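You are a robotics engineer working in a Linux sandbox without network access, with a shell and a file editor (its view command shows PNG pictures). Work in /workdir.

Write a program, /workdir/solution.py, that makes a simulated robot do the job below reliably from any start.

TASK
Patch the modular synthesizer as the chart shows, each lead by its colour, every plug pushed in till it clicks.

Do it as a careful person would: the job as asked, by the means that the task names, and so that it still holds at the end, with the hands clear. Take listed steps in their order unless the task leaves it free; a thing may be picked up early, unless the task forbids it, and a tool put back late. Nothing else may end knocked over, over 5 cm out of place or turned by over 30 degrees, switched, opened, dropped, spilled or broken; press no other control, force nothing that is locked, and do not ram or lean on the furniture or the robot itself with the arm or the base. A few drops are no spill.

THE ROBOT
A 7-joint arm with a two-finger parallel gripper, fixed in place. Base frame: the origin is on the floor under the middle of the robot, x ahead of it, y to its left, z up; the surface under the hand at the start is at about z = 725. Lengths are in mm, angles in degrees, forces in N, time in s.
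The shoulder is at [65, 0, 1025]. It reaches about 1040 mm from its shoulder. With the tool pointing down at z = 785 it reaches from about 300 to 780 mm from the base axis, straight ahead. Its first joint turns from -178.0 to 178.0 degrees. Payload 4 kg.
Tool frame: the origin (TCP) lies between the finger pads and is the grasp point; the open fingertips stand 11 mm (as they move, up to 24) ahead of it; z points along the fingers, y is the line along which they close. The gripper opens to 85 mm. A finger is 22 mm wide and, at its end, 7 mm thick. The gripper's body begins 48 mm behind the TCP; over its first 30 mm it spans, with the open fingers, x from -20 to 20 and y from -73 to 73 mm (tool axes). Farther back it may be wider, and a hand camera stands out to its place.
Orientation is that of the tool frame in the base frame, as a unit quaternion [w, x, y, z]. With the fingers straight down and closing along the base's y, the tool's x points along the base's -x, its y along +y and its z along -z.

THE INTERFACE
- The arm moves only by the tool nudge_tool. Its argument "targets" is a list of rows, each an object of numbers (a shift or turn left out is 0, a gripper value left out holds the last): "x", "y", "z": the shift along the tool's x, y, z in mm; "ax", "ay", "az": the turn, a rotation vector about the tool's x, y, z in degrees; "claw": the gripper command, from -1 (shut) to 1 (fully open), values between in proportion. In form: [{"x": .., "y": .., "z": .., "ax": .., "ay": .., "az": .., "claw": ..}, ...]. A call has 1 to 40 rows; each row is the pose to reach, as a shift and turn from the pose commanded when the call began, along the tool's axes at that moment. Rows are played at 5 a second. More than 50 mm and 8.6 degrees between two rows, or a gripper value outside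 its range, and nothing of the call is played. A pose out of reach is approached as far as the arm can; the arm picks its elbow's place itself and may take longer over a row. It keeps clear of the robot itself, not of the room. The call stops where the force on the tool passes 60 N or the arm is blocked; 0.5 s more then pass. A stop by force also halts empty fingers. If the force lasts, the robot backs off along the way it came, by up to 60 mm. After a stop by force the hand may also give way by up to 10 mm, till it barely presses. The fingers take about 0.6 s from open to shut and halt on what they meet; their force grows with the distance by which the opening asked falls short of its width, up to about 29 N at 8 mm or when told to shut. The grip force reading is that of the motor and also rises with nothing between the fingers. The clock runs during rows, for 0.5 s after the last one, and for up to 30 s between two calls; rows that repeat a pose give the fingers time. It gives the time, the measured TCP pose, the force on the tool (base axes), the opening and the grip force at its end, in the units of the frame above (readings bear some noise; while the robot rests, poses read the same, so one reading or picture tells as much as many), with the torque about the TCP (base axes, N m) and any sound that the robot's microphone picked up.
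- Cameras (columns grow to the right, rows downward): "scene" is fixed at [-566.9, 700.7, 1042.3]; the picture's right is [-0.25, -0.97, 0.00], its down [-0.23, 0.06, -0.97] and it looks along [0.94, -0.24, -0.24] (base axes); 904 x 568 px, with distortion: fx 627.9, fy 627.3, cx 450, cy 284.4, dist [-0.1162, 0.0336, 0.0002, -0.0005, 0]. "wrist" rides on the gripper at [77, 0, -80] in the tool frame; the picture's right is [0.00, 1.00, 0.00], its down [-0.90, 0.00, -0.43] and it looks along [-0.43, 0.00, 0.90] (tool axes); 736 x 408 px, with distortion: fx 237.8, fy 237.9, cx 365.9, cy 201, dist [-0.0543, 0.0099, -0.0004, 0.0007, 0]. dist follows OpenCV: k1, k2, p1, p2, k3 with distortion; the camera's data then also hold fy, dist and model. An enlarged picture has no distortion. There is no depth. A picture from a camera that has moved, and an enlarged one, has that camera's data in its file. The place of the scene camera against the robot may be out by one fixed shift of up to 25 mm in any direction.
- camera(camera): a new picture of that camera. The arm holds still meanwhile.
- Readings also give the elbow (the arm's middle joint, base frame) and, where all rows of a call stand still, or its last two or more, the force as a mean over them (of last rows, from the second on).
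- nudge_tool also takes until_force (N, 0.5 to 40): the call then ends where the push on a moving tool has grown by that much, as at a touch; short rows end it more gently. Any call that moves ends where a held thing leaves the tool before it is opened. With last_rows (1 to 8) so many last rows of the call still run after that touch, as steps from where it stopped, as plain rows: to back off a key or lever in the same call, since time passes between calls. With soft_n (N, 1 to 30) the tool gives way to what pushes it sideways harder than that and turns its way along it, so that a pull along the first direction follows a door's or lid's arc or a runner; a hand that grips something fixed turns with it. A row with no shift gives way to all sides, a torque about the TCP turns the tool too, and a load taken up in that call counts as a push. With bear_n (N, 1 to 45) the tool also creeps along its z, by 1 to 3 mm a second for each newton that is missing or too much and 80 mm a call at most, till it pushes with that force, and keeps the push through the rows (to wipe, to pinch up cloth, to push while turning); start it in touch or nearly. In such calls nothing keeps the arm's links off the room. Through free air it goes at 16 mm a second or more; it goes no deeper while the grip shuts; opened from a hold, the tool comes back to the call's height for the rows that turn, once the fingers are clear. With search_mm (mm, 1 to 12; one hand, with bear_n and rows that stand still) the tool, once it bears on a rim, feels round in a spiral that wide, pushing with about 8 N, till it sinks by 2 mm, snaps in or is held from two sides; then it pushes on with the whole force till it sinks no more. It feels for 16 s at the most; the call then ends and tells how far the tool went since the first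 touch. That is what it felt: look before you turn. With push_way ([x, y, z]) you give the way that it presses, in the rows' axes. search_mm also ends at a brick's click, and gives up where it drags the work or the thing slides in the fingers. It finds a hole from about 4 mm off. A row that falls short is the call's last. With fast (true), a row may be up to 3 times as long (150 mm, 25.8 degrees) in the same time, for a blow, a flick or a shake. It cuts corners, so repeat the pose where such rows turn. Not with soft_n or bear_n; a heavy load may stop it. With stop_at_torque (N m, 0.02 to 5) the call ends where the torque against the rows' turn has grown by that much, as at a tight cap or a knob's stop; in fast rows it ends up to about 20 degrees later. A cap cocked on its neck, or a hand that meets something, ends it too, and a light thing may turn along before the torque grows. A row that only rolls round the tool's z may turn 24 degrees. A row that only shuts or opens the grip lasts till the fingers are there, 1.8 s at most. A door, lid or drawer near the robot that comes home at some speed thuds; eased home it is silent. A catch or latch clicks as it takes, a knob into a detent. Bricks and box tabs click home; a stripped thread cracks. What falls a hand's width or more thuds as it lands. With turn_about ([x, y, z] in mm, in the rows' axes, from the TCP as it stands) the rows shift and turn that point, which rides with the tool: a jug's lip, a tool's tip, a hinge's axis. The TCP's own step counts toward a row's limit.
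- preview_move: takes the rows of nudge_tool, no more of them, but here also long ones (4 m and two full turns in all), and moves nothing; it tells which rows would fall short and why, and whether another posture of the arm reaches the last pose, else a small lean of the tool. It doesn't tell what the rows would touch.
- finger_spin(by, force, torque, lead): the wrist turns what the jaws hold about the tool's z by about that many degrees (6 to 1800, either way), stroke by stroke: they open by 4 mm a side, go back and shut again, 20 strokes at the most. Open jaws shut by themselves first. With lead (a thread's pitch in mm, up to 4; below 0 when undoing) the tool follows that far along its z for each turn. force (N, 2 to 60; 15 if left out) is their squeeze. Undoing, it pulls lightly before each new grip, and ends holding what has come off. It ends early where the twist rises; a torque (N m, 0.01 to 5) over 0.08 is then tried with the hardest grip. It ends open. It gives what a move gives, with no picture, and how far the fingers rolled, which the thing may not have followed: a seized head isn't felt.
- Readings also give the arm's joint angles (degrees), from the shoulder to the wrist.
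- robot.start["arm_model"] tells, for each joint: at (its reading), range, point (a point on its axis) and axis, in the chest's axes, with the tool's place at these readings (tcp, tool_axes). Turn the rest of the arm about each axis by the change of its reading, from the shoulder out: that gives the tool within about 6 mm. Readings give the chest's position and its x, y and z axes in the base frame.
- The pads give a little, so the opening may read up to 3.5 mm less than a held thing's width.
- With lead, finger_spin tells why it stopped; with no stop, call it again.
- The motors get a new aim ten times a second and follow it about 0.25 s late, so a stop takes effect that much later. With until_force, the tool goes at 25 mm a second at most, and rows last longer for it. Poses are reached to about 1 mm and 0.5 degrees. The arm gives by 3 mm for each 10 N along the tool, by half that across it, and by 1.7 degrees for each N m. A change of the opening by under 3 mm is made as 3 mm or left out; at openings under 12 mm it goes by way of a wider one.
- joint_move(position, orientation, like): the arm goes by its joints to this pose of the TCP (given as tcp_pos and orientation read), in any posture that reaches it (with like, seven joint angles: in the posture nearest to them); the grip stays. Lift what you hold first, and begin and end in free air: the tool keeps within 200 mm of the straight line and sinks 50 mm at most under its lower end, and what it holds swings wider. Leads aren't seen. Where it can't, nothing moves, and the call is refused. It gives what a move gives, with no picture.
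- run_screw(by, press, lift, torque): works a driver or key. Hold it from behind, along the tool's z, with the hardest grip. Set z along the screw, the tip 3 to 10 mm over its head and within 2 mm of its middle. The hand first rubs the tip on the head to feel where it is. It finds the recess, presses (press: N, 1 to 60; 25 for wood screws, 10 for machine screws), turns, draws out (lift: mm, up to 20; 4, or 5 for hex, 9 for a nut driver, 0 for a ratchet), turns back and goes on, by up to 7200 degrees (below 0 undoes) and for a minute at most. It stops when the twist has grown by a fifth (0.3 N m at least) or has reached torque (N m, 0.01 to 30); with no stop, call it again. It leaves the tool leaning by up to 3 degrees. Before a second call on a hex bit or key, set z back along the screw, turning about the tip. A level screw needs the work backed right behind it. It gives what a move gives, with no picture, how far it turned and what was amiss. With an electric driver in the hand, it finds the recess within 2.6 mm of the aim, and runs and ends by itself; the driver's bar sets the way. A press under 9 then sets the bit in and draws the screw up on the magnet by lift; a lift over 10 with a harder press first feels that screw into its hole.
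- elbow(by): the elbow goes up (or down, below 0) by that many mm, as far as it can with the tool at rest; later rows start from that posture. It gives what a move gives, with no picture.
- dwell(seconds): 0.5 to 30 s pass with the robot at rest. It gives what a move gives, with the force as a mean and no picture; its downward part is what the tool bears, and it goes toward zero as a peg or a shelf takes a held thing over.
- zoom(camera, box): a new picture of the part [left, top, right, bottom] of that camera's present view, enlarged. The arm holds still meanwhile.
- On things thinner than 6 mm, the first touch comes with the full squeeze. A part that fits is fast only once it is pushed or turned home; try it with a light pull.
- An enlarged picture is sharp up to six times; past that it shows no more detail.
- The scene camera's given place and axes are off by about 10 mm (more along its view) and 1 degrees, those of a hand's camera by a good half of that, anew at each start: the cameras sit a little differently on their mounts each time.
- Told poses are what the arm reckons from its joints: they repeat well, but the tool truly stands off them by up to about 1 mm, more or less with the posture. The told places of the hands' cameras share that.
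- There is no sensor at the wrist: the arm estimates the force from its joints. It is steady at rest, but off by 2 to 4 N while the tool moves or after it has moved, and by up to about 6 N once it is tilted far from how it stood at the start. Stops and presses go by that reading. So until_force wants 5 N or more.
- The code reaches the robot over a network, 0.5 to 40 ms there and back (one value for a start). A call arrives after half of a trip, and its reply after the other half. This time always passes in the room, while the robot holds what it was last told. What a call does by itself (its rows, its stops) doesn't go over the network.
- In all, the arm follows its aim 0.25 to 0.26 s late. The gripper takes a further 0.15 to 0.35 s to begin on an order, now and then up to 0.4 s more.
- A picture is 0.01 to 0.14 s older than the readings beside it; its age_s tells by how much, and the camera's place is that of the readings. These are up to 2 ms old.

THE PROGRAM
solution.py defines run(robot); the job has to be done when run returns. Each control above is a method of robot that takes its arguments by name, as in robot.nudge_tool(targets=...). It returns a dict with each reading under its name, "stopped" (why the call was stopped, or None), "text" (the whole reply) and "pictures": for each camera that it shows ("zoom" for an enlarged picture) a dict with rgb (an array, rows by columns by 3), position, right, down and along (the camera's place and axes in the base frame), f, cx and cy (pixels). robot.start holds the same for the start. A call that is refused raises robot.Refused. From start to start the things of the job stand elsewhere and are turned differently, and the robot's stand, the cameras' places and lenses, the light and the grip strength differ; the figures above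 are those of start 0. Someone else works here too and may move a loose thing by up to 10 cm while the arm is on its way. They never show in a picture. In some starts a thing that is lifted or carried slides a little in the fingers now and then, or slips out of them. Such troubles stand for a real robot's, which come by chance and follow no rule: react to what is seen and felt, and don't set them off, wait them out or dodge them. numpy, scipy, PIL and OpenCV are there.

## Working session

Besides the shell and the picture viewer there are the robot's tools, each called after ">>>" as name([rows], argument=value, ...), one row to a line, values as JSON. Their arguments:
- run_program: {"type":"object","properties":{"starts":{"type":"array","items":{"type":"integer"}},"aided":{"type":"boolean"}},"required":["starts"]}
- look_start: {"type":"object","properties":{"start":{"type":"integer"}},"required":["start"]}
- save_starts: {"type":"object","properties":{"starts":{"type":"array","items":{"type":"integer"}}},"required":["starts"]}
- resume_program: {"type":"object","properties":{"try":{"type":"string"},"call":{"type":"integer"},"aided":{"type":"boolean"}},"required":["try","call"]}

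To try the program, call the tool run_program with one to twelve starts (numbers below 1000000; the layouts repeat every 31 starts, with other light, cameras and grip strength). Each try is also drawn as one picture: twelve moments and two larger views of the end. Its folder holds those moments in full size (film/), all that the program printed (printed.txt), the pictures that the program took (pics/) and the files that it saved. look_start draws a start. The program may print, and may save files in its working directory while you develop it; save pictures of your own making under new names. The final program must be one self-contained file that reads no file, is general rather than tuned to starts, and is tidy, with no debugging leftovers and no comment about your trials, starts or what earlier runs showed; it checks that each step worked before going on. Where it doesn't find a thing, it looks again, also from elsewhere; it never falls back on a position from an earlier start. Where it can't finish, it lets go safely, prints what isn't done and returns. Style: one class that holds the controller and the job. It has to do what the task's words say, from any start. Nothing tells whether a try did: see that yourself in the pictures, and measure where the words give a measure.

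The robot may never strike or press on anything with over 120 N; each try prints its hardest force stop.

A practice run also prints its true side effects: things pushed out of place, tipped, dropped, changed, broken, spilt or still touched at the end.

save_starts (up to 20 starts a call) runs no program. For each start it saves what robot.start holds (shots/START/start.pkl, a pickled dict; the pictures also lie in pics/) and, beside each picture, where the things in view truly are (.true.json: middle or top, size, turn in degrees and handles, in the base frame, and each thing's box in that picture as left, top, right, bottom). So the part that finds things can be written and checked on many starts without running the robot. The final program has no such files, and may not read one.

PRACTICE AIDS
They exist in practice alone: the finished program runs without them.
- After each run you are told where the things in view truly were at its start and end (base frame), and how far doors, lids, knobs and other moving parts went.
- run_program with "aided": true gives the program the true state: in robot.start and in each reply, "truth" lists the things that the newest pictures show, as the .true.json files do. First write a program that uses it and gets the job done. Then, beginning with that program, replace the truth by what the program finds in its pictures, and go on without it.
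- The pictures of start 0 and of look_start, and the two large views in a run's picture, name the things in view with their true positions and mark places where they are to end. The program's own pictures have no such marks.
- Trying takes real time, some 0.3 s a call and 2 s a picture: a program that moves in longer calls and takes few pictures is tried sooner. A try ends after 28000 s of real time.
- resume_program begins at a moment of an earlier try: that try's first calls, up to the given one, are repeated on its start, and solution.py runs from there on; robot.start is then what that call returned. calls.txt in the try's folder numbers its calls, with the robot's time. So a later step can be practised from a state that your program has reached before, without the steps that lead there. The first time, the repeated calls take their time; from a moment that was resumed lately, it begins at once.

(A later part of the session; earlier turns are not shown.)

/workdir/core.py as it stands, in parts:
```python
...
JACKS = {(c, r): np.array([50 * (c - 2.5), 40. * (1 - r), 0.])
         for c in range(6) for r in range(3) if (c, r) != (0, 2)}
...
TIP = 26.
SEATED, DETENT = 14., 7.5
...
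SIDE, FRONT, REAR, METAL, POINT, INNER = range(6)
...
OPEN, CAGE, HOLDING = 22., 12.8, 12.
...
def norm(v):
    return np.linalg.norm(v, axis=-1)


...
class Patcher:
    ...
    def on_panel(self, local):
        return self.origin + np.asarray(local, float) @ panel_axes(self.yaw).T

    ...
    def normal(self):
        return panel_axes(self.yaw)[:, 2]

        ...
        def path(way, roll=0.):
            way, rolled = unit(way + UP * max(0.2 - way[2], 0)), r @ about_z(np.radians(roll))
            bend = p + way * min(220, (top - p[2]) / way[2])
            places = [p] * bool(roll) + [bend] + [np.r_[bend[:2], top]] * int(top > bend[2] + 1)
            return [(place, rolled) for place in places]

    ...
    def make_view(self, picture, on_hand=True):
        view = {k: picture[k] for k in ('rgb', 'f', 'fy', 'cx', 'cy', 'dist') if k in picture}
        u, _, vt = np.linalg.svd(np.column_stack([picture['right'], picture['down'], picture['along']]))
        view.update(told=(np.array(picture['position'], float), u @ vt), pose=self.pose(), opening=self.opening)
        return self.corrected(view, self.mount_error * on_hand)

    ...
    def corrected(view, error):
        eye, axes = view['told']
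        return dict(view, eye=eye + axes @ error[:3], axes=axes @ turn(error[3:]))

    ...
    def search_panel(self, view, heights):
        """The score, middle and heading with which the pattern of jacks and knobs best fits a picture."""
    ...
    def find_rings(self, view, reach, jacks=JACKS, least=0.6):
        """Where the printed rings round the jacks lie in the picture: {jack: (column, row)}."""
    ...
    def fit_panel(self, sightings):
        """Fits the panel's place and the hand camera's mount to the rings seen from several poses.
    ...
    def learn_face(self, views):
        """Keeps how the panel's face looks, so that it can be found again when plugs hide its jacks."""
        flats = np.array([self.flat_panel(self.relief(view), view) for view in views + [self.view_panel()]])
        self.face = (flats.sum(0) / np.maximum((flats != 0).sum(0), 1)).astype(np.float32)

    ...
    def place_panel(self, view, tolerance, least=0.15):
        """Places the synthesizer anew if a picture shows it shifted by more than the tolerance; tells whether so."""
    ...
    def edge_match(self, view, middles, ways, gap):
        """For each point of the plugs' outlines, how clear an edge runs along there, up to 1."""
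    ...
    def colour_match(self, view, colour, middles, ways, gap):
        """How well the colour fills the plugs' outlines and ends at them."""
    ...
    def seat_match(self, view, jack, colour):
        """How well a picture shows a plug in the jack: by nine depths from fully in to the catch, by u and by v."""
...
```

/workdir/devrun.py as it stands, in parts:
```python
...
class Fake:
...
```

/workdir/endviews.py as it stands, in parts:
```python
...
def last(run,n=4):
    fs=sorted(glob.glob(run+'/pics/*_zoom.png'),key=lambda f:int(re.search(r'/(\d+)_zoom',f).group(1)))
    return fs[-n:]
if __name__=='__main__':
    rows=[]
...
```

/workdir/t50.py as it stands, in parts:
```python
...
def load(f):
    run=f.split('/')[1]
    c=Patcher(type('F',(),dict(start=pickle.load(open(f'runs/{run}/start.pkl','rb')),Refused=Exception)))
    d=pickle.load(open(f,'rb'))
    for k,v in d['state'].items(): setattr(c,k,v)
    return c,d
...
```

View /workdir/v/a.jpg

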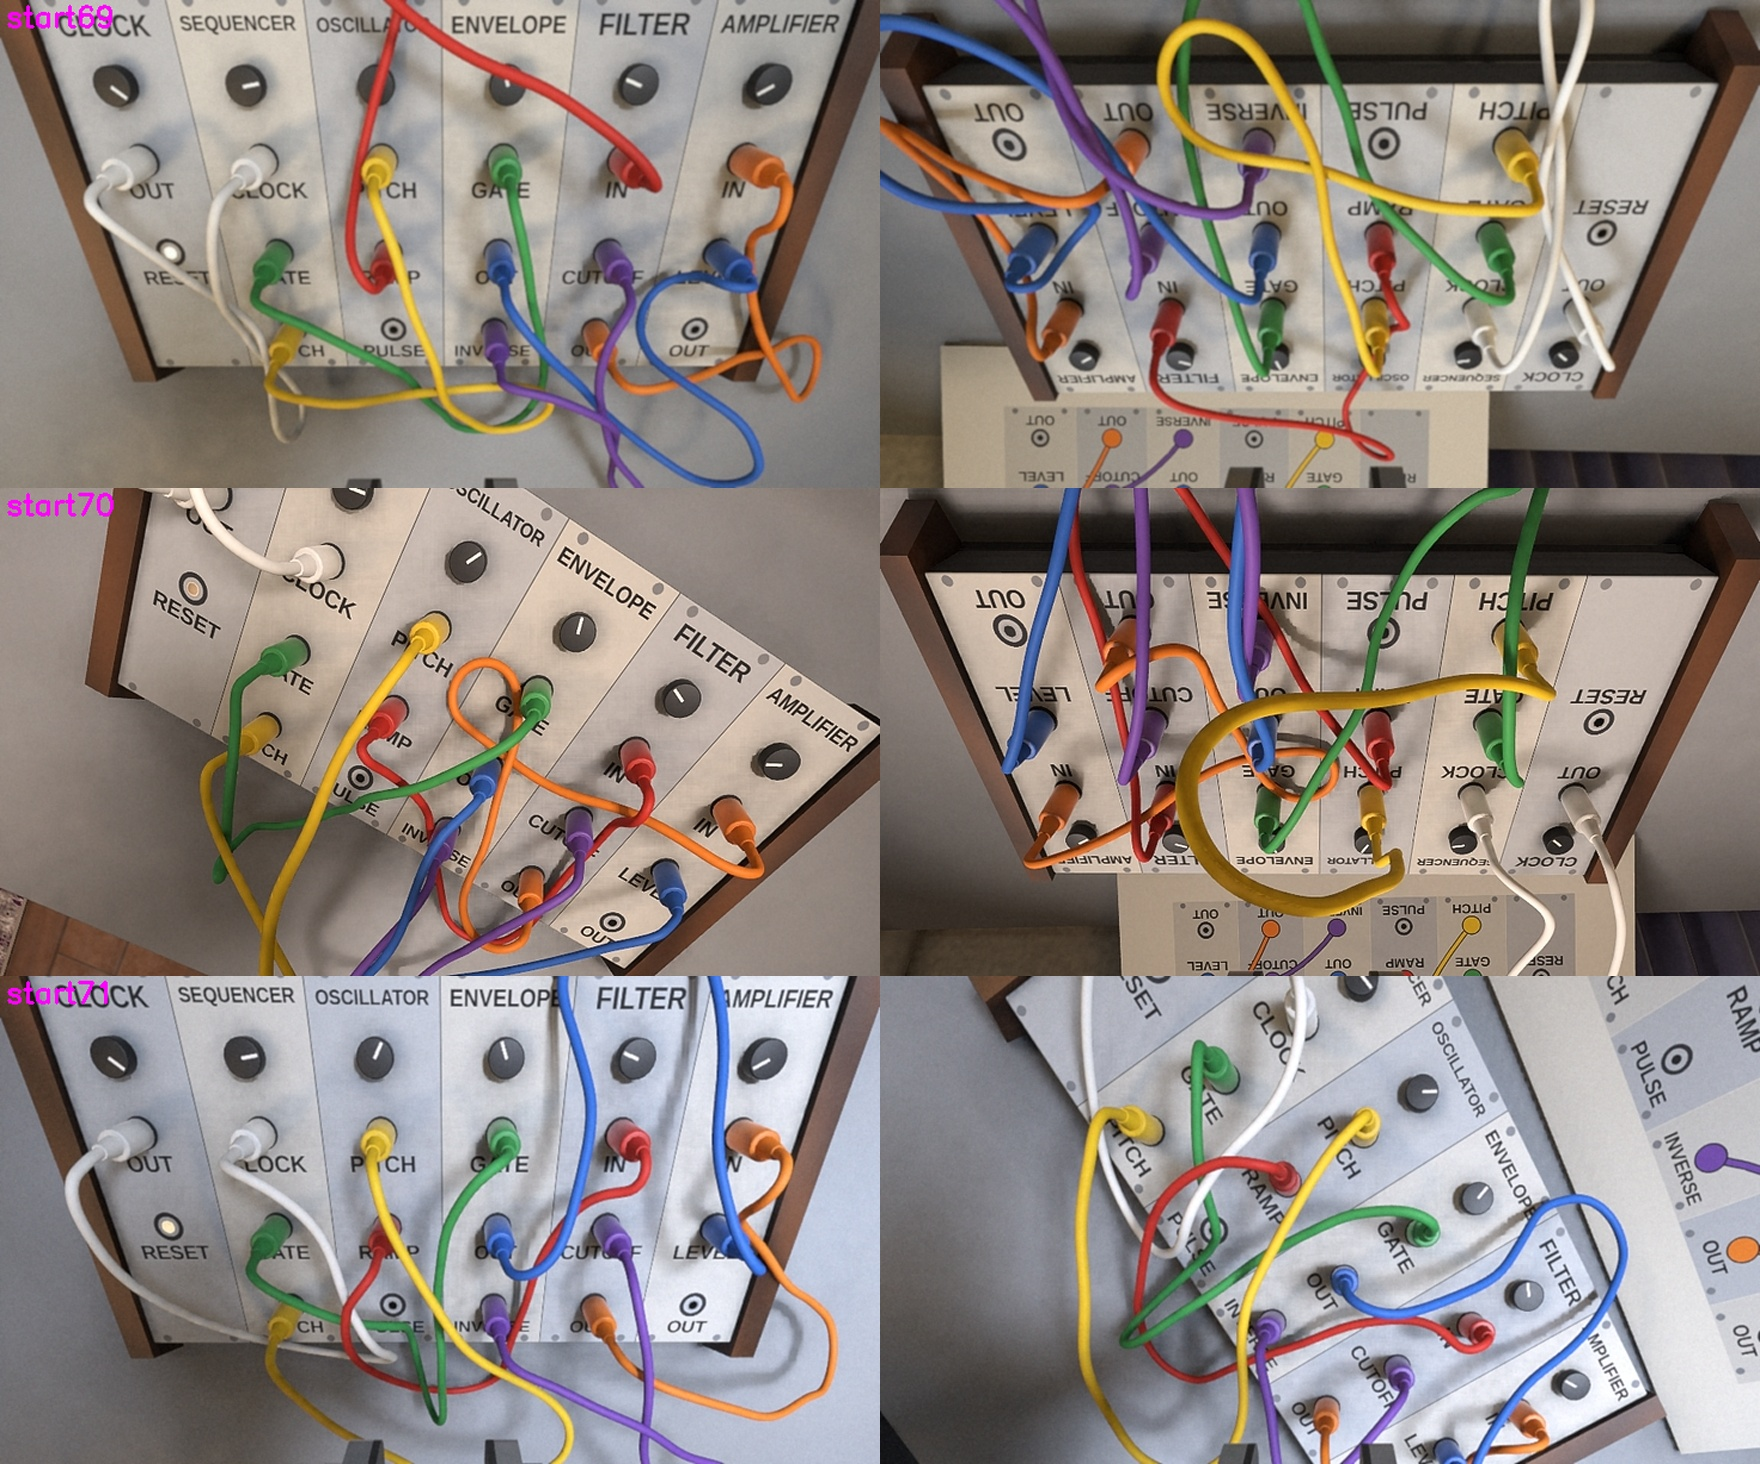

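View /workdir/v/b.jpg

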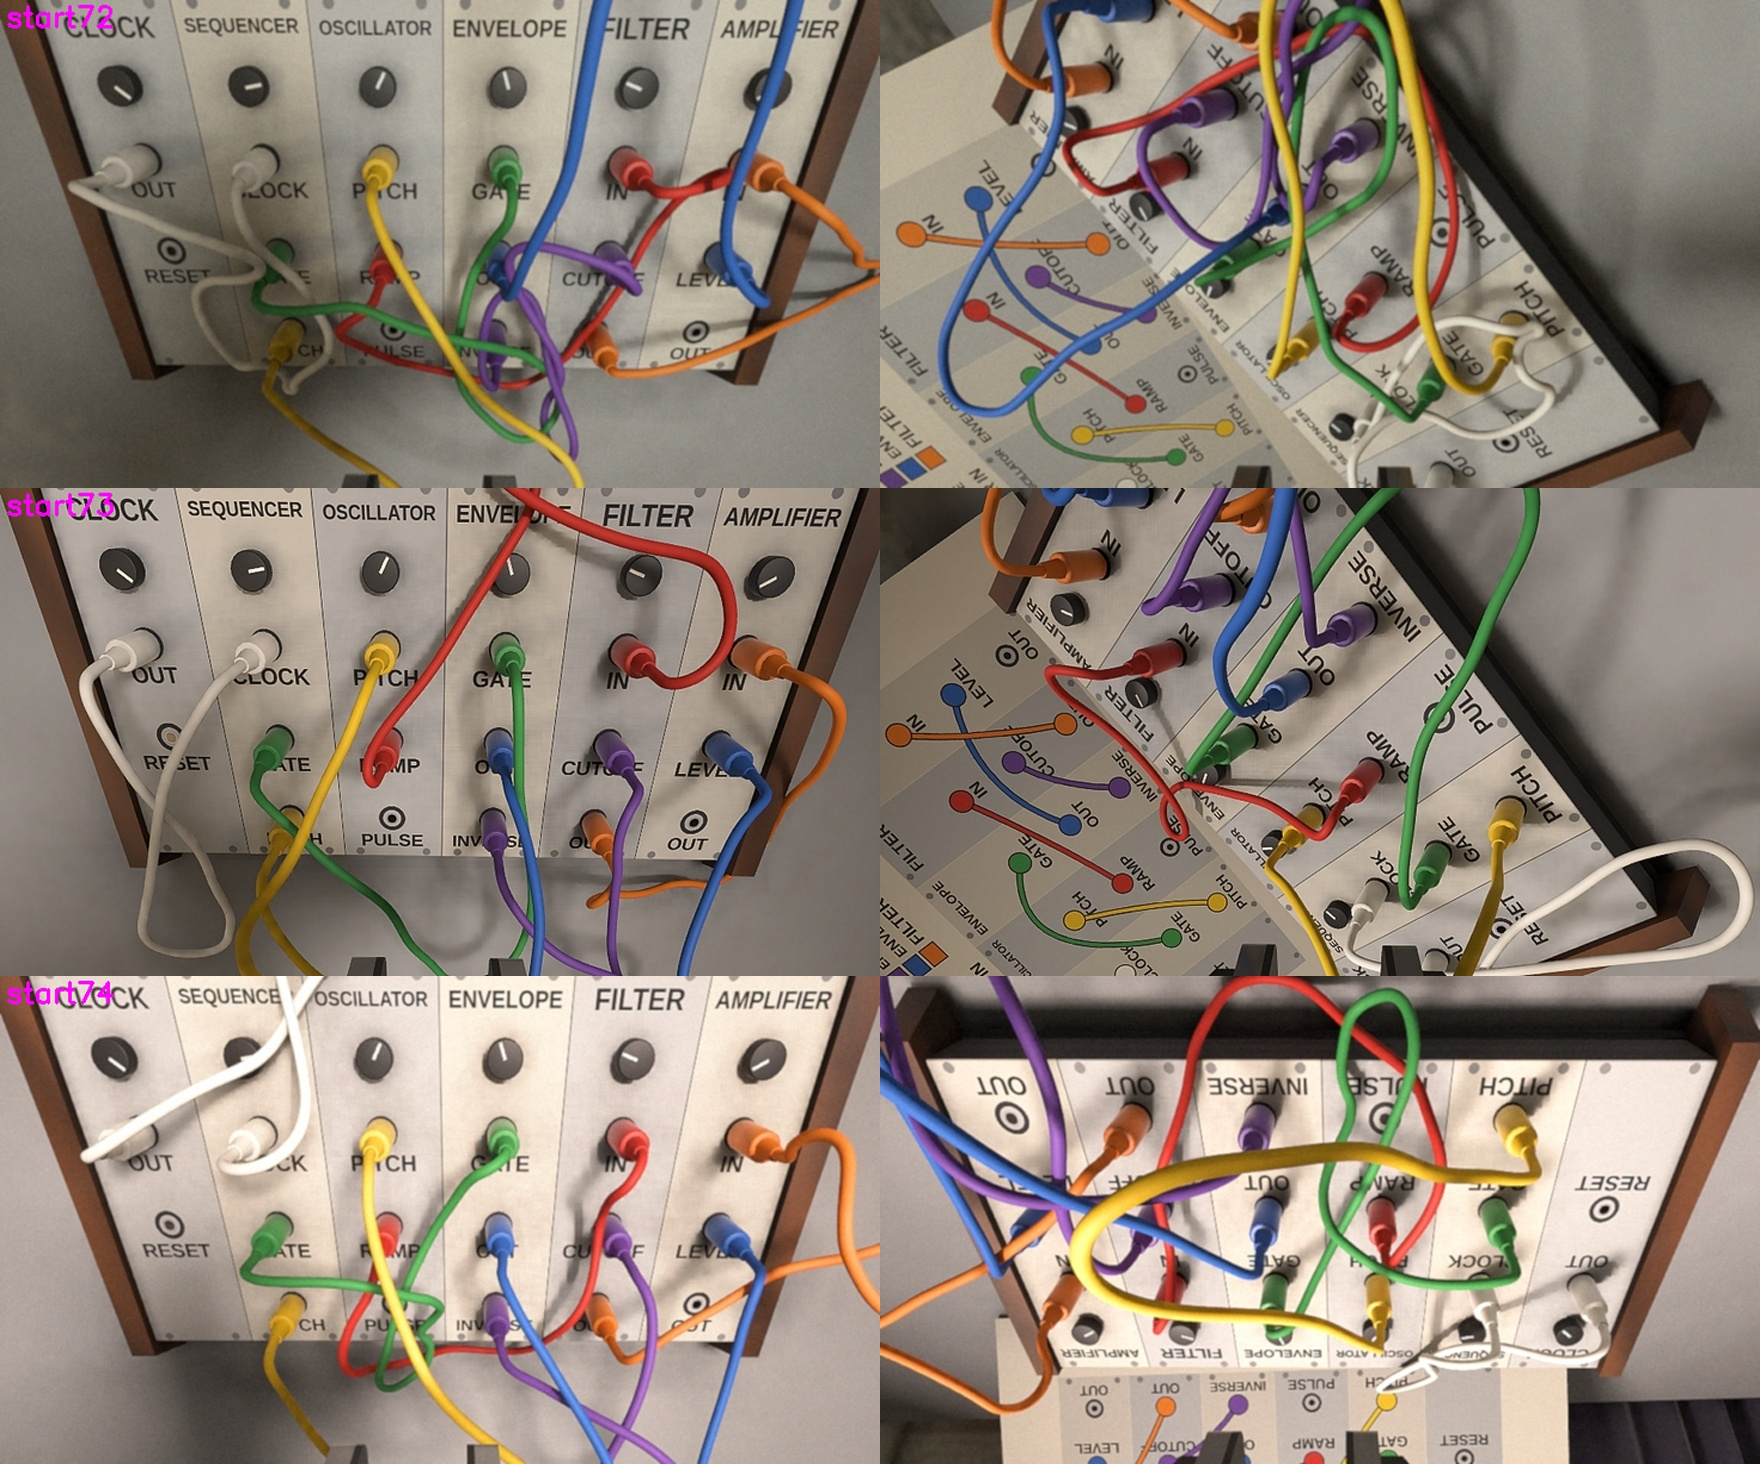

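View /workdir/v/c.jpg

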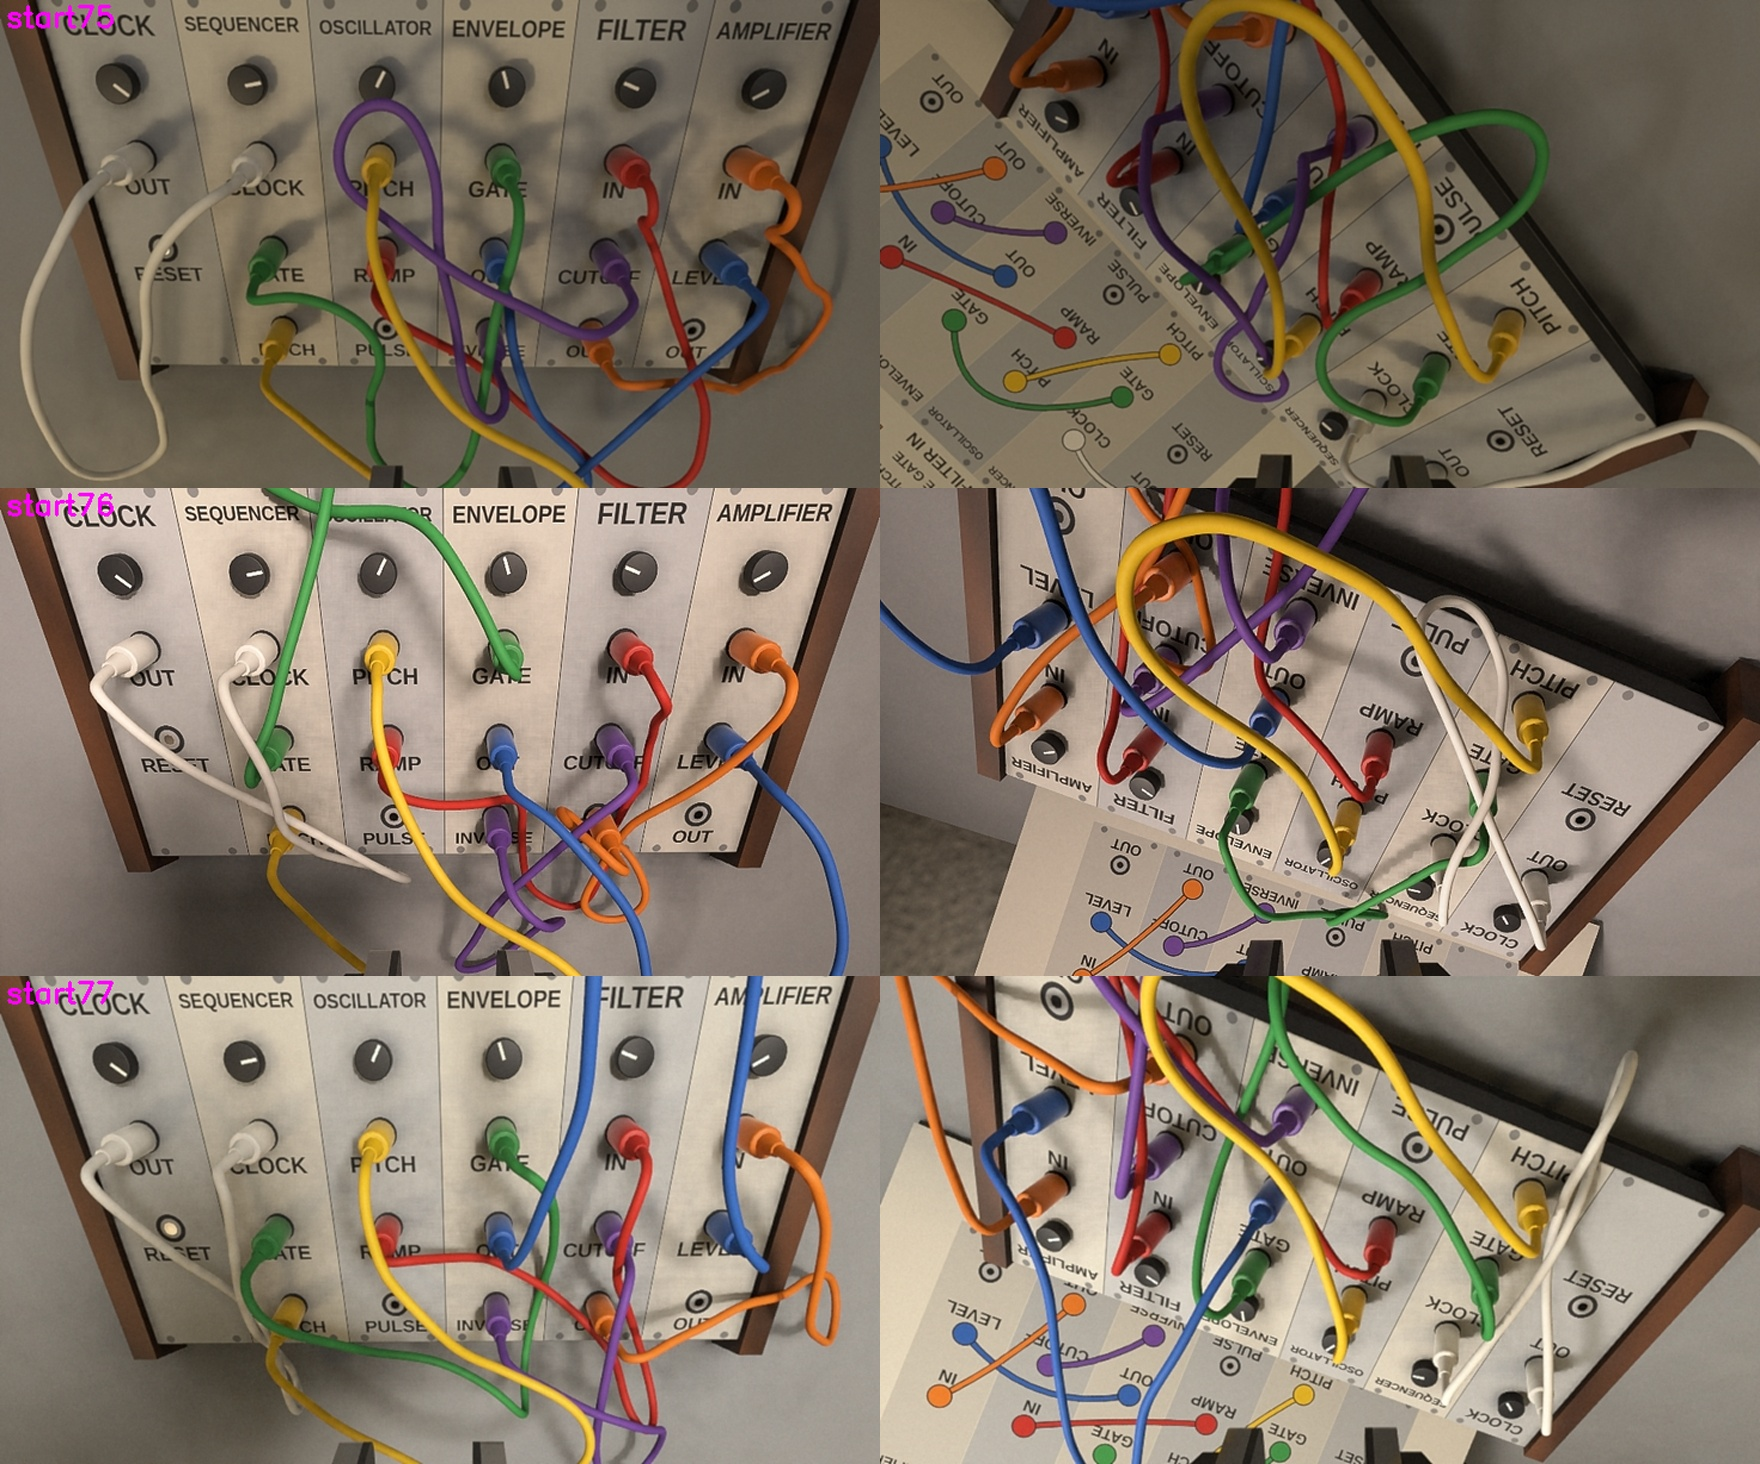

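View /workdir/v/d.jpg

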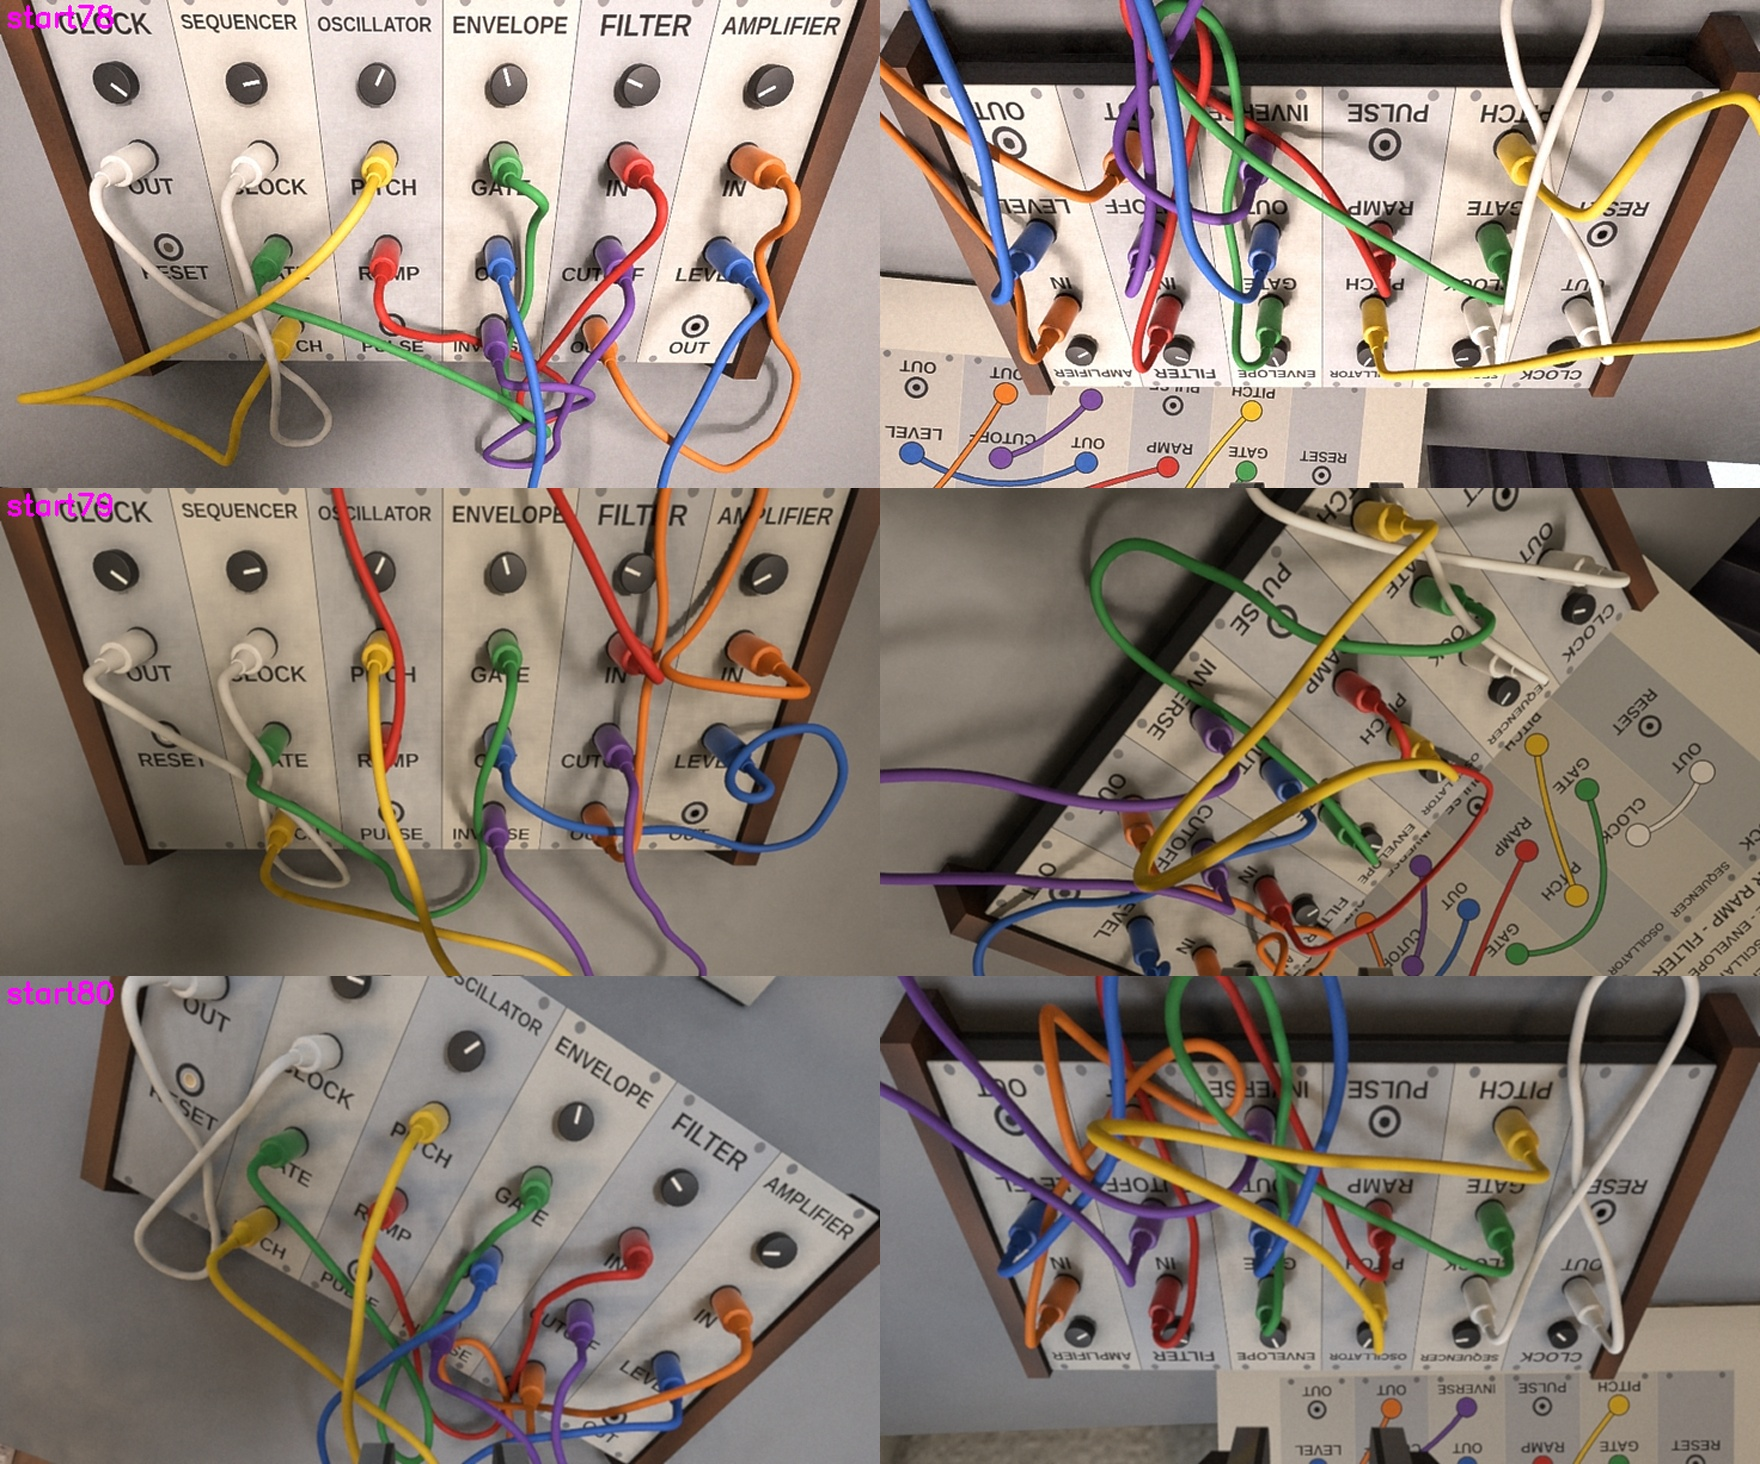

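```bash
cd /workdir; cat > seats.py <<'EOF'
import sys,json,glob,re
from devrun import *
from PIL import Image
PATCH=dict(white=[(0,0),(1,0)],yellow=[(1,2),(2,0)],green=[(1,1),(3,0)],red=[(2,1),(4,0)],purple=[(3,2),(4,1)],blue=[(3,1),(5,1)],orange=[(4,2),(5,0)])
num=lambda f:int(re.search(r'/(\d+)_',f[f.index('pics'):]).group(1))
def setup(run):
    c=Patcher(Fake(0)); c.opening=OPEN
    def view(f):
        d=json.load(open(f[:-3]+'json')); d['rgb']=np.array(Image.open(f).convert('RGB'))
        v=c.make_view(d); r=v['told'][1]@c.told_mount[1].T; v['pose']=(v['told'][0]-r@c.told_mount[0],r); return v
    W=sorted(glob.glob(run+'/pics/*_wrist.png'),key=num); Z=sorted(glob.glob(run+'/pics/*_zoom.png'),key=num)
    _,c.origin,c.yaw=c.search_panel(view(W[1]),781+np.arange(-10,21,10.))
    S=[]
    for f in Z[:7]:
        v=view(f); r=c.find_rings(v,19)
        if len(r)>=5: S.append((v,r)); c.fit_panel(S)
    c.view_panel=lambda: view(Z[7])
    c.learn_face([c.corrected(v,c.mount_error) for v,_ in S]); c.patch=PATCH
    return c,view,Z
if __name__=='__main__':
  for run in sys.argv[1:]:
    c,view,Z=setup(run); o,y=c.origin,c.yaw
    c.place_panel(view(Z[-5]),1.5); V=[view(f) for f in Z[-4:]]
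    out=[]
    for col,js in PATCH.items():
        for j in js:
            m=np.array([c.seat_match(v,j,col) for v in V]); b=np.maximum(m,0).mean(0).max((1,2))
            out.append('%s%.1f(%.2f)'%(col[0],b.argmax()*6.5/8,b.max()))
    print(run[-7:],'shift %.0f %.1f'%(norm(c.origin-o),np.degrees(c.yaw-y)),' '.join(out),flush=True)
EOF
(python seats.py runs/026_start{69,70,71,72,73,74} > s1.txt 2>&1 &  python seats.py runs/026_start{75,76,77,78,79,80} > s2.txt 2>&1; wait); cat s1.txt s2.txt
```

```text
start69 shift 0 0.0 w0.0(0.23) w0.0(0.37) y0.0(0.54) y0.0(0.61) g0.0(0.50) g0.0(0.57) r0.0(0.60) r0.0(0.61) p0.0(0.37) p0.0(0.50) b0.0(0.58) b0.0(0.53) o0.0(0.45) o0.0(0.47)
start70 shift 0 0.0 w0.0(0.31) w0.0(0.48) y0.0(0.61) y0.0(0.72) g0.0(0.61) g0.8(0.60) r0.0(0.70) r0.0(0.65) p0.0(0.42) p0.0(0.52) b0.8(0.48) b0.0(0.63) o0.0(0.54) o0.0(0.54)
start71 shift 0 0.0 w0.0(0.23) w0.0(0.40) y0.8(0.59) y0.0(0.69) g0.8(0.52) g0.0(0.54) r0.0(0.51) r0.0(0.60) p0.0(0.48) p0.0(0.52) b0.8(0.51) b0.0(0.49) o0.0(0.69) o0.0(0.45)
start72 shift 40 20.0 w0.0(0.24) w2.4(0.34) y0.0(0.49) y0.0(0.63) g0.0(0.32) g0.0(0.56) r0.0(0.54) r0.0(0.53) p0.0(0.38) p0.0(0.48) b0.0(0.29) b0.0(0.47) o1.6(0.45) o0.0(0.35)
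start73 shift 0 0.0 w0.0(0.29) w0.0(0.45) y0.0(0.63) y0.8(0.65) g0.0(0.54) g0.0(0.59) r0.0(0.67) r0.0(0.68) p0.0(0.55) p0.0(0.55) b0.0(0.66) b0.0(0.57) o0.0(0.55) o0.0(0.56)
start74 shift 0 0.0 w0.0(0.22) w0.0(0.32) y0.0(0.58) y0.0(0.58) g0.0(0.58) g0.0(0.50) r0.0(0.56) r0.0(0.54) p0.0(0.45) p0.0(0.42) b0.0(0.50) b0.8(0.48) o0.0(0.53) o0.0(0.49)
start75 shift 0 0.0 w0.0(0.20) w0.0(0.34) y0.0(0.59) y0.0(0.58) g0.0(0.53) g0.0(0.56) r0.0(0.51) r0.0(0.58) p1.6(0.32) p0.0(0.45) b0.0(0.48) b0.0(0.55) o0.0(0.41) o0.0(0.51)
start76 shift 0 0.0 w0.0(0.35) w0.0(0.34) y0.0(0.51) y0.0(0.56) g0.0(0.35) g0.0(0.54) r0.0(0.52) r0.8(0.56) p0.0(0.47) p0.0(0.46) b0.0(0.46) b0.0(0.51) o1.6(0.40) o0.0(0.53)
start77 shift 0 0.0 w0.0(0.29) w0.0(0.37) y0.0(0.57) y0.0(0.60) g0.0(0.53) g0.0(0.59) r0.0(0.52) r0.0(0.56) p0.0(0.51) p0.0(0.36) b0.0(0.53) b0.0(0.51) o0.0(0.42) o0.0(0.37)
start78 shift 0 0.0 w0.0(0.34) w0.0(0.44) y0.0(0.54) y0.0(0.72) g0.0(0.62) g0.0(0.64) r0.0(0.64) r0.0(0.71) p0.8(0.46) p0.0(0.50) b0.0(0.63) b0.0(0.54) o0.0(0.51) o0.0(0.53)
start79 shift 0 0.0 w0.8(0.28) w0.0(0.33) y0.0(0.50) y0.0(0.54) g0.8(0.44) g0.0(0.57) r0.0(0.56) r0.8(0.54) p1.6(0.48) p0.0(0.45) b0.8(0.44) b0.8(0.54) o0.0(0.49) o0.8(0.38)
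start80 shift 0 0.0 w0.0(0.27) w0.0(0.39) y0.0(0.59) y0.0(0.63) g0.0(0.53) g0.0(0.59) r0.0(0.55) r0.0(0.62) p0.0(0.37) p0.0(0.54) b0.0(0.47) b0.0(0.53) o0.0(0.38) o0.0(0.48)
```

```bash
cd /workdir; ls shots/0 shots/0/pics; python - <<'EOF'
import json,glob
f=glob.glob('/workdir/shots/0/**/*scene*.true.json',recursive=True)[0]
d=json.load(open(f)); print(type(d),len(d))
for x in (d if isinstance(d,list) else d.items()): print(str(x)[:260])
EOF
grep -h -A14 "REPAIR" runs/02[0-4]*/log.txt | grep -E "REPAIR|push|regripped|HELD BACK|HEARD|NO WAY" | cut -c1-120 | head -70
```

```text
shots/0:
pics
start.pkl

shots/0/pics:
000_scene.json
000_scene.png
000_scene.true.json
000_wrist.json
000_wrist.png
000_wrist.true.json
<class 'dict'> 2
('time_s', 0.0)
('things', [{'name': 'patch lead', 'centre': [-40.0, 581.0, 728.0], 'corners': [[-100.0, 630.0, 727.0], [-115.0, 601.0, 727.0], [34.0, 527.0, 731.0], [50.0, 561.0, 731.0]], 'top_z': 731.0, 'box': [390, 406, 469, 501]}, {'name': 'patch plug', 'centre': [54.0, 5
999 REPAIR red (4 0)
1006 regripped in jack 20 0 12.00
1007 push [-0.9 -0.7 -8.2] [-2.4 -1.6 9.7] None
1008 push [-0.7 -0.6 -9.1] [-1.2 -2.1 10.7] None
1009 push [-0.8 -0.7 -13.5] [-0.8 1.4 8.7] None
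1010 push [-0.7 -0.7 -13.5] [-1.0 -0.8 11.3] None
1011 push [-0.6 -0.7 -13.7] [-1.7 -1.0 17.9] None
1012 push [-0.4 -0.6 -14.1] [-1.4 -1.5 21.2] None
1013 push [-0.6 -0.2 -15.6] [-0.8 -1.2 21.4] None
1017 regripped in jack 8 11 6.40
1018 push [-0.0 -0.3 -7.2] [-1.9 0.9 6.9] None
1019 push [-0.3 0.4 -7.8] [-1.3 -0.1 12.2] None
1020 push [-0.3 0.7 -8.3] [-1.0 -0.3 16.0] None
1021 push [-0.1 1.0 -8.6] [-2.0 -0.9 19.9] None
```

```bash
cd /workdir; python - <<'EOF'
import json,glob
d=json.load(open('/workdir/shots/0/pics/000_scene.true.json'))
print(len(d['things'])); print([t['name'] for t in d['things']])
for t in d['things'][1:3]: print(t)
EOF
grep -h -B3 -A3 "HEARD pop" runs/0[12]*/log.txt | cut -c1-130 | head -60; grep -h HEARD runs/02*/log.txt | cut -d' ' -f2- | sort | uniq -c
```

```text
16
['patch lead', 'patch plug', 'patch plug', 'patch lead', 'patch plug', 'patch plug', 'patch lead', 'patch plug', 'patch plug', 'patch lead', 'patch plug', 'patch plug', 'patch lead', 'patch lead', 'patch plug', 'patch plug']
{'name': 'patch plug', 'centre': [54.0, 517.0, 731.0], 'size': [12.0, 12.0, 48.0], 'yaw': 174.0, 'tilt': 90, 'foot_top_z': [725.0, 737.0], 'box': [464, 392, 477, 412]}
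{'name': 'patch plug', 'centre': [70.0, 552.0, 731.0], 'size': [12.0, 12.0, 48.0], 'yaw': -129.0, 'tilt': 90, 'foot_top_z': [725.0, 737.0], 'box': [430, 389, 445, 409]}
235 at grasp [0.1 0.1 1.6] [0.60 1.40 0.60]
236 pinched 2.70
237    to table 51.18 [-118.3 -156.9 27.2] [0.86 0.50 0.00]
239 HEARD pop
240 laid True [-62.7 -125.9 12.1] [-0.3 1.2 2.8]
242 REGRIP None
245 ===== red ((4 0)) 276.30
--
751 hover [0.47 0.57 0.59] 0.22 [228.1 38.3 68.2] [-0.33 0.09 -0.94] [33 51 -22 66 31 63 75]
754 at grasp [0.7 3.1 2.9] [-3.3 3.2 5.8]
755 straddling [0.51] [0.52] [-2.3 0.5 1.8] 15.10
756 HEARD pop
756 shut 11.20 37.00
757    move ended stopped in row 3: the held thing left the tool; the commanded pose is now the measured one 36.46 [1.7 2.9 3.5] [
757    to table 53.32 [314.0 -19.9 23.9] [0.29 0.96 -0.00]
759 HEARD pop
761    move ended stopped in row 5: the force on the tool changed by as much as was asked; the commanded pos 30.18 [1.2 0.5 2.9] [
761 laid False [314.5 -15.6 29.5] [1.2 0.5 2.9]
763 elbow [-3 65 -30 126 1 -62 32] [13 60 -9 127 8 -64 10] 1.60 9.14
--
201 HEARD snap
201 push [0.7 1.7 -12.4] [-0.4 -4.1 12.5] snap
202 INSERTED orange (5 0) True [0 41 3 108 143 8 5] 262.10
205 HEARD pop
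206 ===== yellow ((1 2) (2 0)) 265.90
209 went [26 51 0 46 4 72 -18] [14 55 -36 45 35 77 -31] 272.00
212 in sight yellow (0.68 0.64) ((0.83 True [-214.7 179.2 5.8] [0.99 -0.15 0.00]) (0.82 True [-220.2 141.7 5.9] [0.99 -0.15 0.00])
--
483    preview 39 would fall short: row 36, 37, 38, 39 (row 36: joint 6 at its end (1 is at the shoulder); short by 3.0 mm and 156
484 laid False [45.4 -163.8 8.4] [1.40 1.00 -0.60]
488 ===== green ((3 0)) 615.70
490 HEARD pop
490 went [12 29 -0 87 10 70 -127] [21 29 14 87 3 70 -121] 617.90
492 in sight green (0.56) ((0.84 False [68.5 -76.9 9.2] [0.94 -0.20 -0.29]))
492 costs (170.00) (0.00)
--
813 skimmed 45 [9.1 1.3 -5.5] [2.2 -1.2 1.2]
815 elbow [-7 77 -42 88 1 70 137] [8 68 -14 89 -23 74 160] 1.70 1.89
818 ===== blue ((3 1)) 1007.20
820 HEARD pop
821 went [48 -3 -0 131 -0 40 0] [51 -3 4 131 -0 40 1] 1013.60
823 in sight blue (0.64) ((0.80 False [-38.9 -156.5 6.9] [-0.71 -0.66 -0.27]))
823 costs (270) (1)
--
183 at grasp [0.31 -0.35 0.08] [2.6 -0.8 2.2]
184 straddling [0.74] [0.74] [-0.74 -0.09 -0.03] 6.14
185 shut 12.10 34.40
186 HEARD pop
187 held 0.63 tip [8.1 -0.2 46.9] angle 29.85 -0.68 was [7.9 0.0 46.6] 29.95
189 carry (5 0) 80.00 16.18 18.40 [28 50 -10 55 5 86 1]
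193 held 0.71 tip [7.9 0.1 46.8] angle 29.76 -0.77 was [8.1 -0.2 46.9] 29.85
--
543 HELD BACK False [-246.0 11.1 133.5] 28 40 2.30 stopped in row 10: the force on the tool changed by as much 
545    move ended stopped in row 8: the force on the tool changed by as much as was asked; the commanded pos 0.00 [2.6 -1.1 1.4] [
545 HELD BACK False [-255.7 12.1 98.0] 33 40 2.30 stopped in row 8: the force on the tool changed by as much a
548 HEARD pop
548 laid True [-320.5 -50.6 9.7] [5.9 -2.3 4.8]
550 REGRIP None
558 went [84 -7 -0 130 21 40 -50] [72 -7 -10 129 18 40 -46] 868.90
    399 HEARD snap
      8 HEARD thud
```

```bash
cd /workdir; cat > t62.py <<'EOF'
from seats import *
import os
def data(run):
    f='v/seat_%s.pkl'%os.path.basename(run)
    if os.path.exists(f): return pickle.load(open(f,'rb'))
    c,view,Z=setup(run); c.place_panel(view(Z[-5]),1.5); V=[view(f) for f in Z[-4:]]
    d=(c.origin,c.yaw,c.mount_error,V); pickle.dump(d,open(f,'wb')); return d
def sm(c,view,jack,colour,places,gap):
    middles,ways=c.on_panel(JACKS[jack]+places+[0,0,TIP-SEATED]),np.tile(-c.normal(),(len(places),1))
    edges,parts=c.edge_match(view,middles,ways,gap)
    match=edges[:,~np.isin(parts,(METAL,POINT))].mean(1)
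    if colour!='white': match=0.45*match+0.55*c.colour_match(view,colour,middles,ways,gap)
    return match
def grid(*a): return np.array(list(product(*a)))
if __name__=='__main__':
  gap=float(sys.argv[1]); lat=float(sys.argv[2])
  for run in sys.argv[3:]:
    c=Patcher(Fake(0)); c.origin,c.yaw,c.mount_error,V=data(run); c.patch=PATCH
    J=[(j,col) for col,js in PATCH.items() for j in js]
    offs=[]
    for v in V:
        g=grid(np.arange(-2,2.01,.25),np.arange(-2,2.01,.25),[0])
        offs.append(g[sum(sm(c,v,j,col,g,gap) for j,col in J).argmax()])
    D=np.arange(-1.5,6.6,.25); t=np.linspace(-lat,lat,3); g=grid(t,t,D); out=[]
    for j,col in J:
        b=np.mean([np.maximum(sm(c,v,j,col,g+o,gap),0) for v,o in zip(V,offs)],0).reshape(9,-1).max(0)
        out.append('%s%4.1f'%(col[0],D[b.argmax()])+('*' if D[b.argmax()]>.8 else ' '))
    print(run[-2:],' '.join(out),'|',' '.join('%.1f'%norm(o) for o in offs),flush=True)
EOF
(python t62.py .8 .4 runs/026_start{69,70,71,72,73,74} > s1.txt 2>&1 &  python t62.py .8 .4 runs/026_start{75,76,77,78,79,80} > s2.txt 2>&1; wait); cat s1.txt s2.txt; echo;  python t62.py .5 .4 runs/026_start*
```

```text
69 w 0.2  w 0.0  y 0.0  y 0.0  g 0.0  g 0.0  r 0.2  r 0.0  p-0.8  p 0.0  b 0.0  b-0.5  o-0.2  o-0.2  | 0.4 0.6 0.6 0.2
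70 w-0.2  w-0.2  y 0.0  y 0.0  g 0.0  g 0.2  r-0.2  r-0.2  p-0.5  p 0.0  b 1.2* b 0.0  o-0.8  o 0.2  | 0.2 0.5 0.2 0.4
71 w 0.2  w 0.0  y 0.0  y 0.0  g 0.8  g-0.2  r-0.5  r-0.2  p-0.2  p-0.2  b 0.0  b-1.0  o-0.2  o-1.0  | 0.2 0.0 0.4 0.6
72 w 0.2  w 2.8* y 0.0  y 0.0  g-0.5  g-0.2  r-0.2  r 0.0  p 0.0  p-0.2  b-0.5  b-0.2  o 1.8* o 0.2  | 0.2 0.4 0.2 0.4
73 w 0.0  w 0.0  y-0.2  y 0.2  g 0.2  g 0.0  r-0.2  r 0.0  p-0.5  p 0.0  b-0.2  b-0.5  o-0.2  o-0.2  | 0.2 0.6 0.6 0.4
74 w 0.0  w-0.5  y 0.0  y-0.2  g-0.2  g-0.2  r 0.0  r-0.5  p 0.0  p 0.0  b-0.2  b 0.2  o 0.0  o 0.0  | 0.2 0.5 0.8 0.6
75 w 0.0  w 0.0  y 0.0  y-0.2  g 0.5  g 0.0  r-0.2  r-0.5  p 1.0* p-0.2  b-0.2  b-0.5  o-0.5  o-0.5  | 0.4 0.0 0.6 0.7
76 w-0.5  w-0.2  y-0.2  y-0.2  g 0.0  g-0.2  r-0.2  r 0.2  p-0.2  p-0.2  b-0.2  b-0.2  o 1.5* o 0.0  | 0.9 1.2 0.4 1.1
77 w 0.5  w 0.0  y 0.0  y 0.0  g 0.2  g 0.0  r 0.0  r-0.2  p 0.0  p 0.2  b 0.0  b-0.2  o-0.2  o-0.5  | 0.4 0.9 0.8 0.7
78 w 0.0  w 0.0  y 0.2  y 0.0  g 0.2  g 0.0  r 0.0  r-0.2  p 1.0* p-0.2  b-0.2  b-0.2  o-0.5  o-0.2  | 0.4 0.4 0.0 0.2
79 w-0.5  w 0.0  y-0.5  y-0.2  g 0.2  g-0.2  r-0.5  r 0.0  p 0.8  p-0.2  b-0.2  b-0.2  o-0.2  o-0.5  | 0.4 1.1 1.1 0.4
80 w-0.2  w-0.2  y-0.5  y 0.0  g 0.0  g 0.0  r-0.2  r 0.0  p-0.2  p 0.0  b 0.0  b 0.0  o-0.2  o 0.0  | 0.8 0.6 0.2 0.4

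69 w 0.2  w 0.0  y 0.0  y 0.0  g 0.0  g 0.0  r 0.2  r 0.0  p-0.5  p-0.2  b 0.0  b-0.5  o-0.2  o-0.2  | 0.4 0.6 0.6 0.2
70 w 0.0  w 0.0  y 0.0  y 0.0  g 0.0  g 0.2  r-0.2  r-0.2  p-0.5  p 0.0  b 1.2* b 0.0  o-0.2  o 0.2  | 0.2 0.5 0.2 0.2
71 w 0.5  w 0.0  y 0.2  y 0.0  g 0.2  g 0.0  r-0.5  r 0.0  p-0.2  p-0.2  b 0.0  b-0.5  o 0.2  o-0.8  | 0.4 0.0 0.4 0.4
72 w 0.2  w 2.5* y-0.2  y 0.0  g-0.2  g-0.5  r-0.2  r 0.0  p 0.0  p-0.2  b-0.5  b-0.2  o 1.8* o 0.0  | 0.2 0.5 0.2 0.5
73 w 0.5  w 0.0  y-0.2  y 0.2  g 0.0  g 0.0  r-0.2  r 0.0  p-0.2  p-0.2  b 0.0  b 0.0  o 0.0  o 0.2  | 0.5 0.6 0.6 0.0
74 w 0.0  w-0.5  y 0.0  y-0.2  g-0.5  g-0.5  r-0.2  r-0.2  p 0.0  p-0.2  b-0.2  b 0.2  o-0.2  o 0.0  | 0.2 0.2 0.8 0.6
75 w 0.2  w 0.2  y 0.0  y 0.0  g 0.5  g 0.0  r 0.0  r-0.2  p 1.2* p 0.0  b-0.2  b-0.2  o-0.5  o-0.2  | 0.4 0.2 0.5 0.6
76 w-0.5  w-0.2  y-0.2  y-0.2  g 0.0  g-0.5  r-0.2  r 0.2  p-0.2  p-0.2  b-0.2  b-0.2  o 1.5* o 0.0  | 0.9 1.2 0.4 1.1
77 w 0.5  w 0.0  y 0.0  y 0.0  g 0.2  g-0.2  r 0.0  r-0.2  p 0.0  p 0.0  b 0.0  b-0.2  o-0.2  o-0.5  | 0.4 0.9 0.8 0.7
78 w 0.0  w 0.0  y 0.2  y 0.0  g 0.0  g 0.0  r 0.0  r-0.2  p 0.8  p-0.2  b-0.2  b-0.2  o-0.5  o-0.2  | 0.4 0.4 0.0 0.2
79 w-0.5  w 0.0  y-0.5  y-0.2  g 0.2  g-0.2  r-0.2  r 0.0  p 0.8  p-0.5  b-0.2  b-0.2  o-0.2  o 0.2  | 0.4 1.1 1.1 0.4
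80 w-0.2  w-0.2  y-0.5  y 0.0  g-0.2  g 0.0  r-0.2  r 0.0  p-0.2  p 0.0  b 0.0  b-0.2  o-0.2  o 0.0  | 0.8 0.6 0.2 0.4
```

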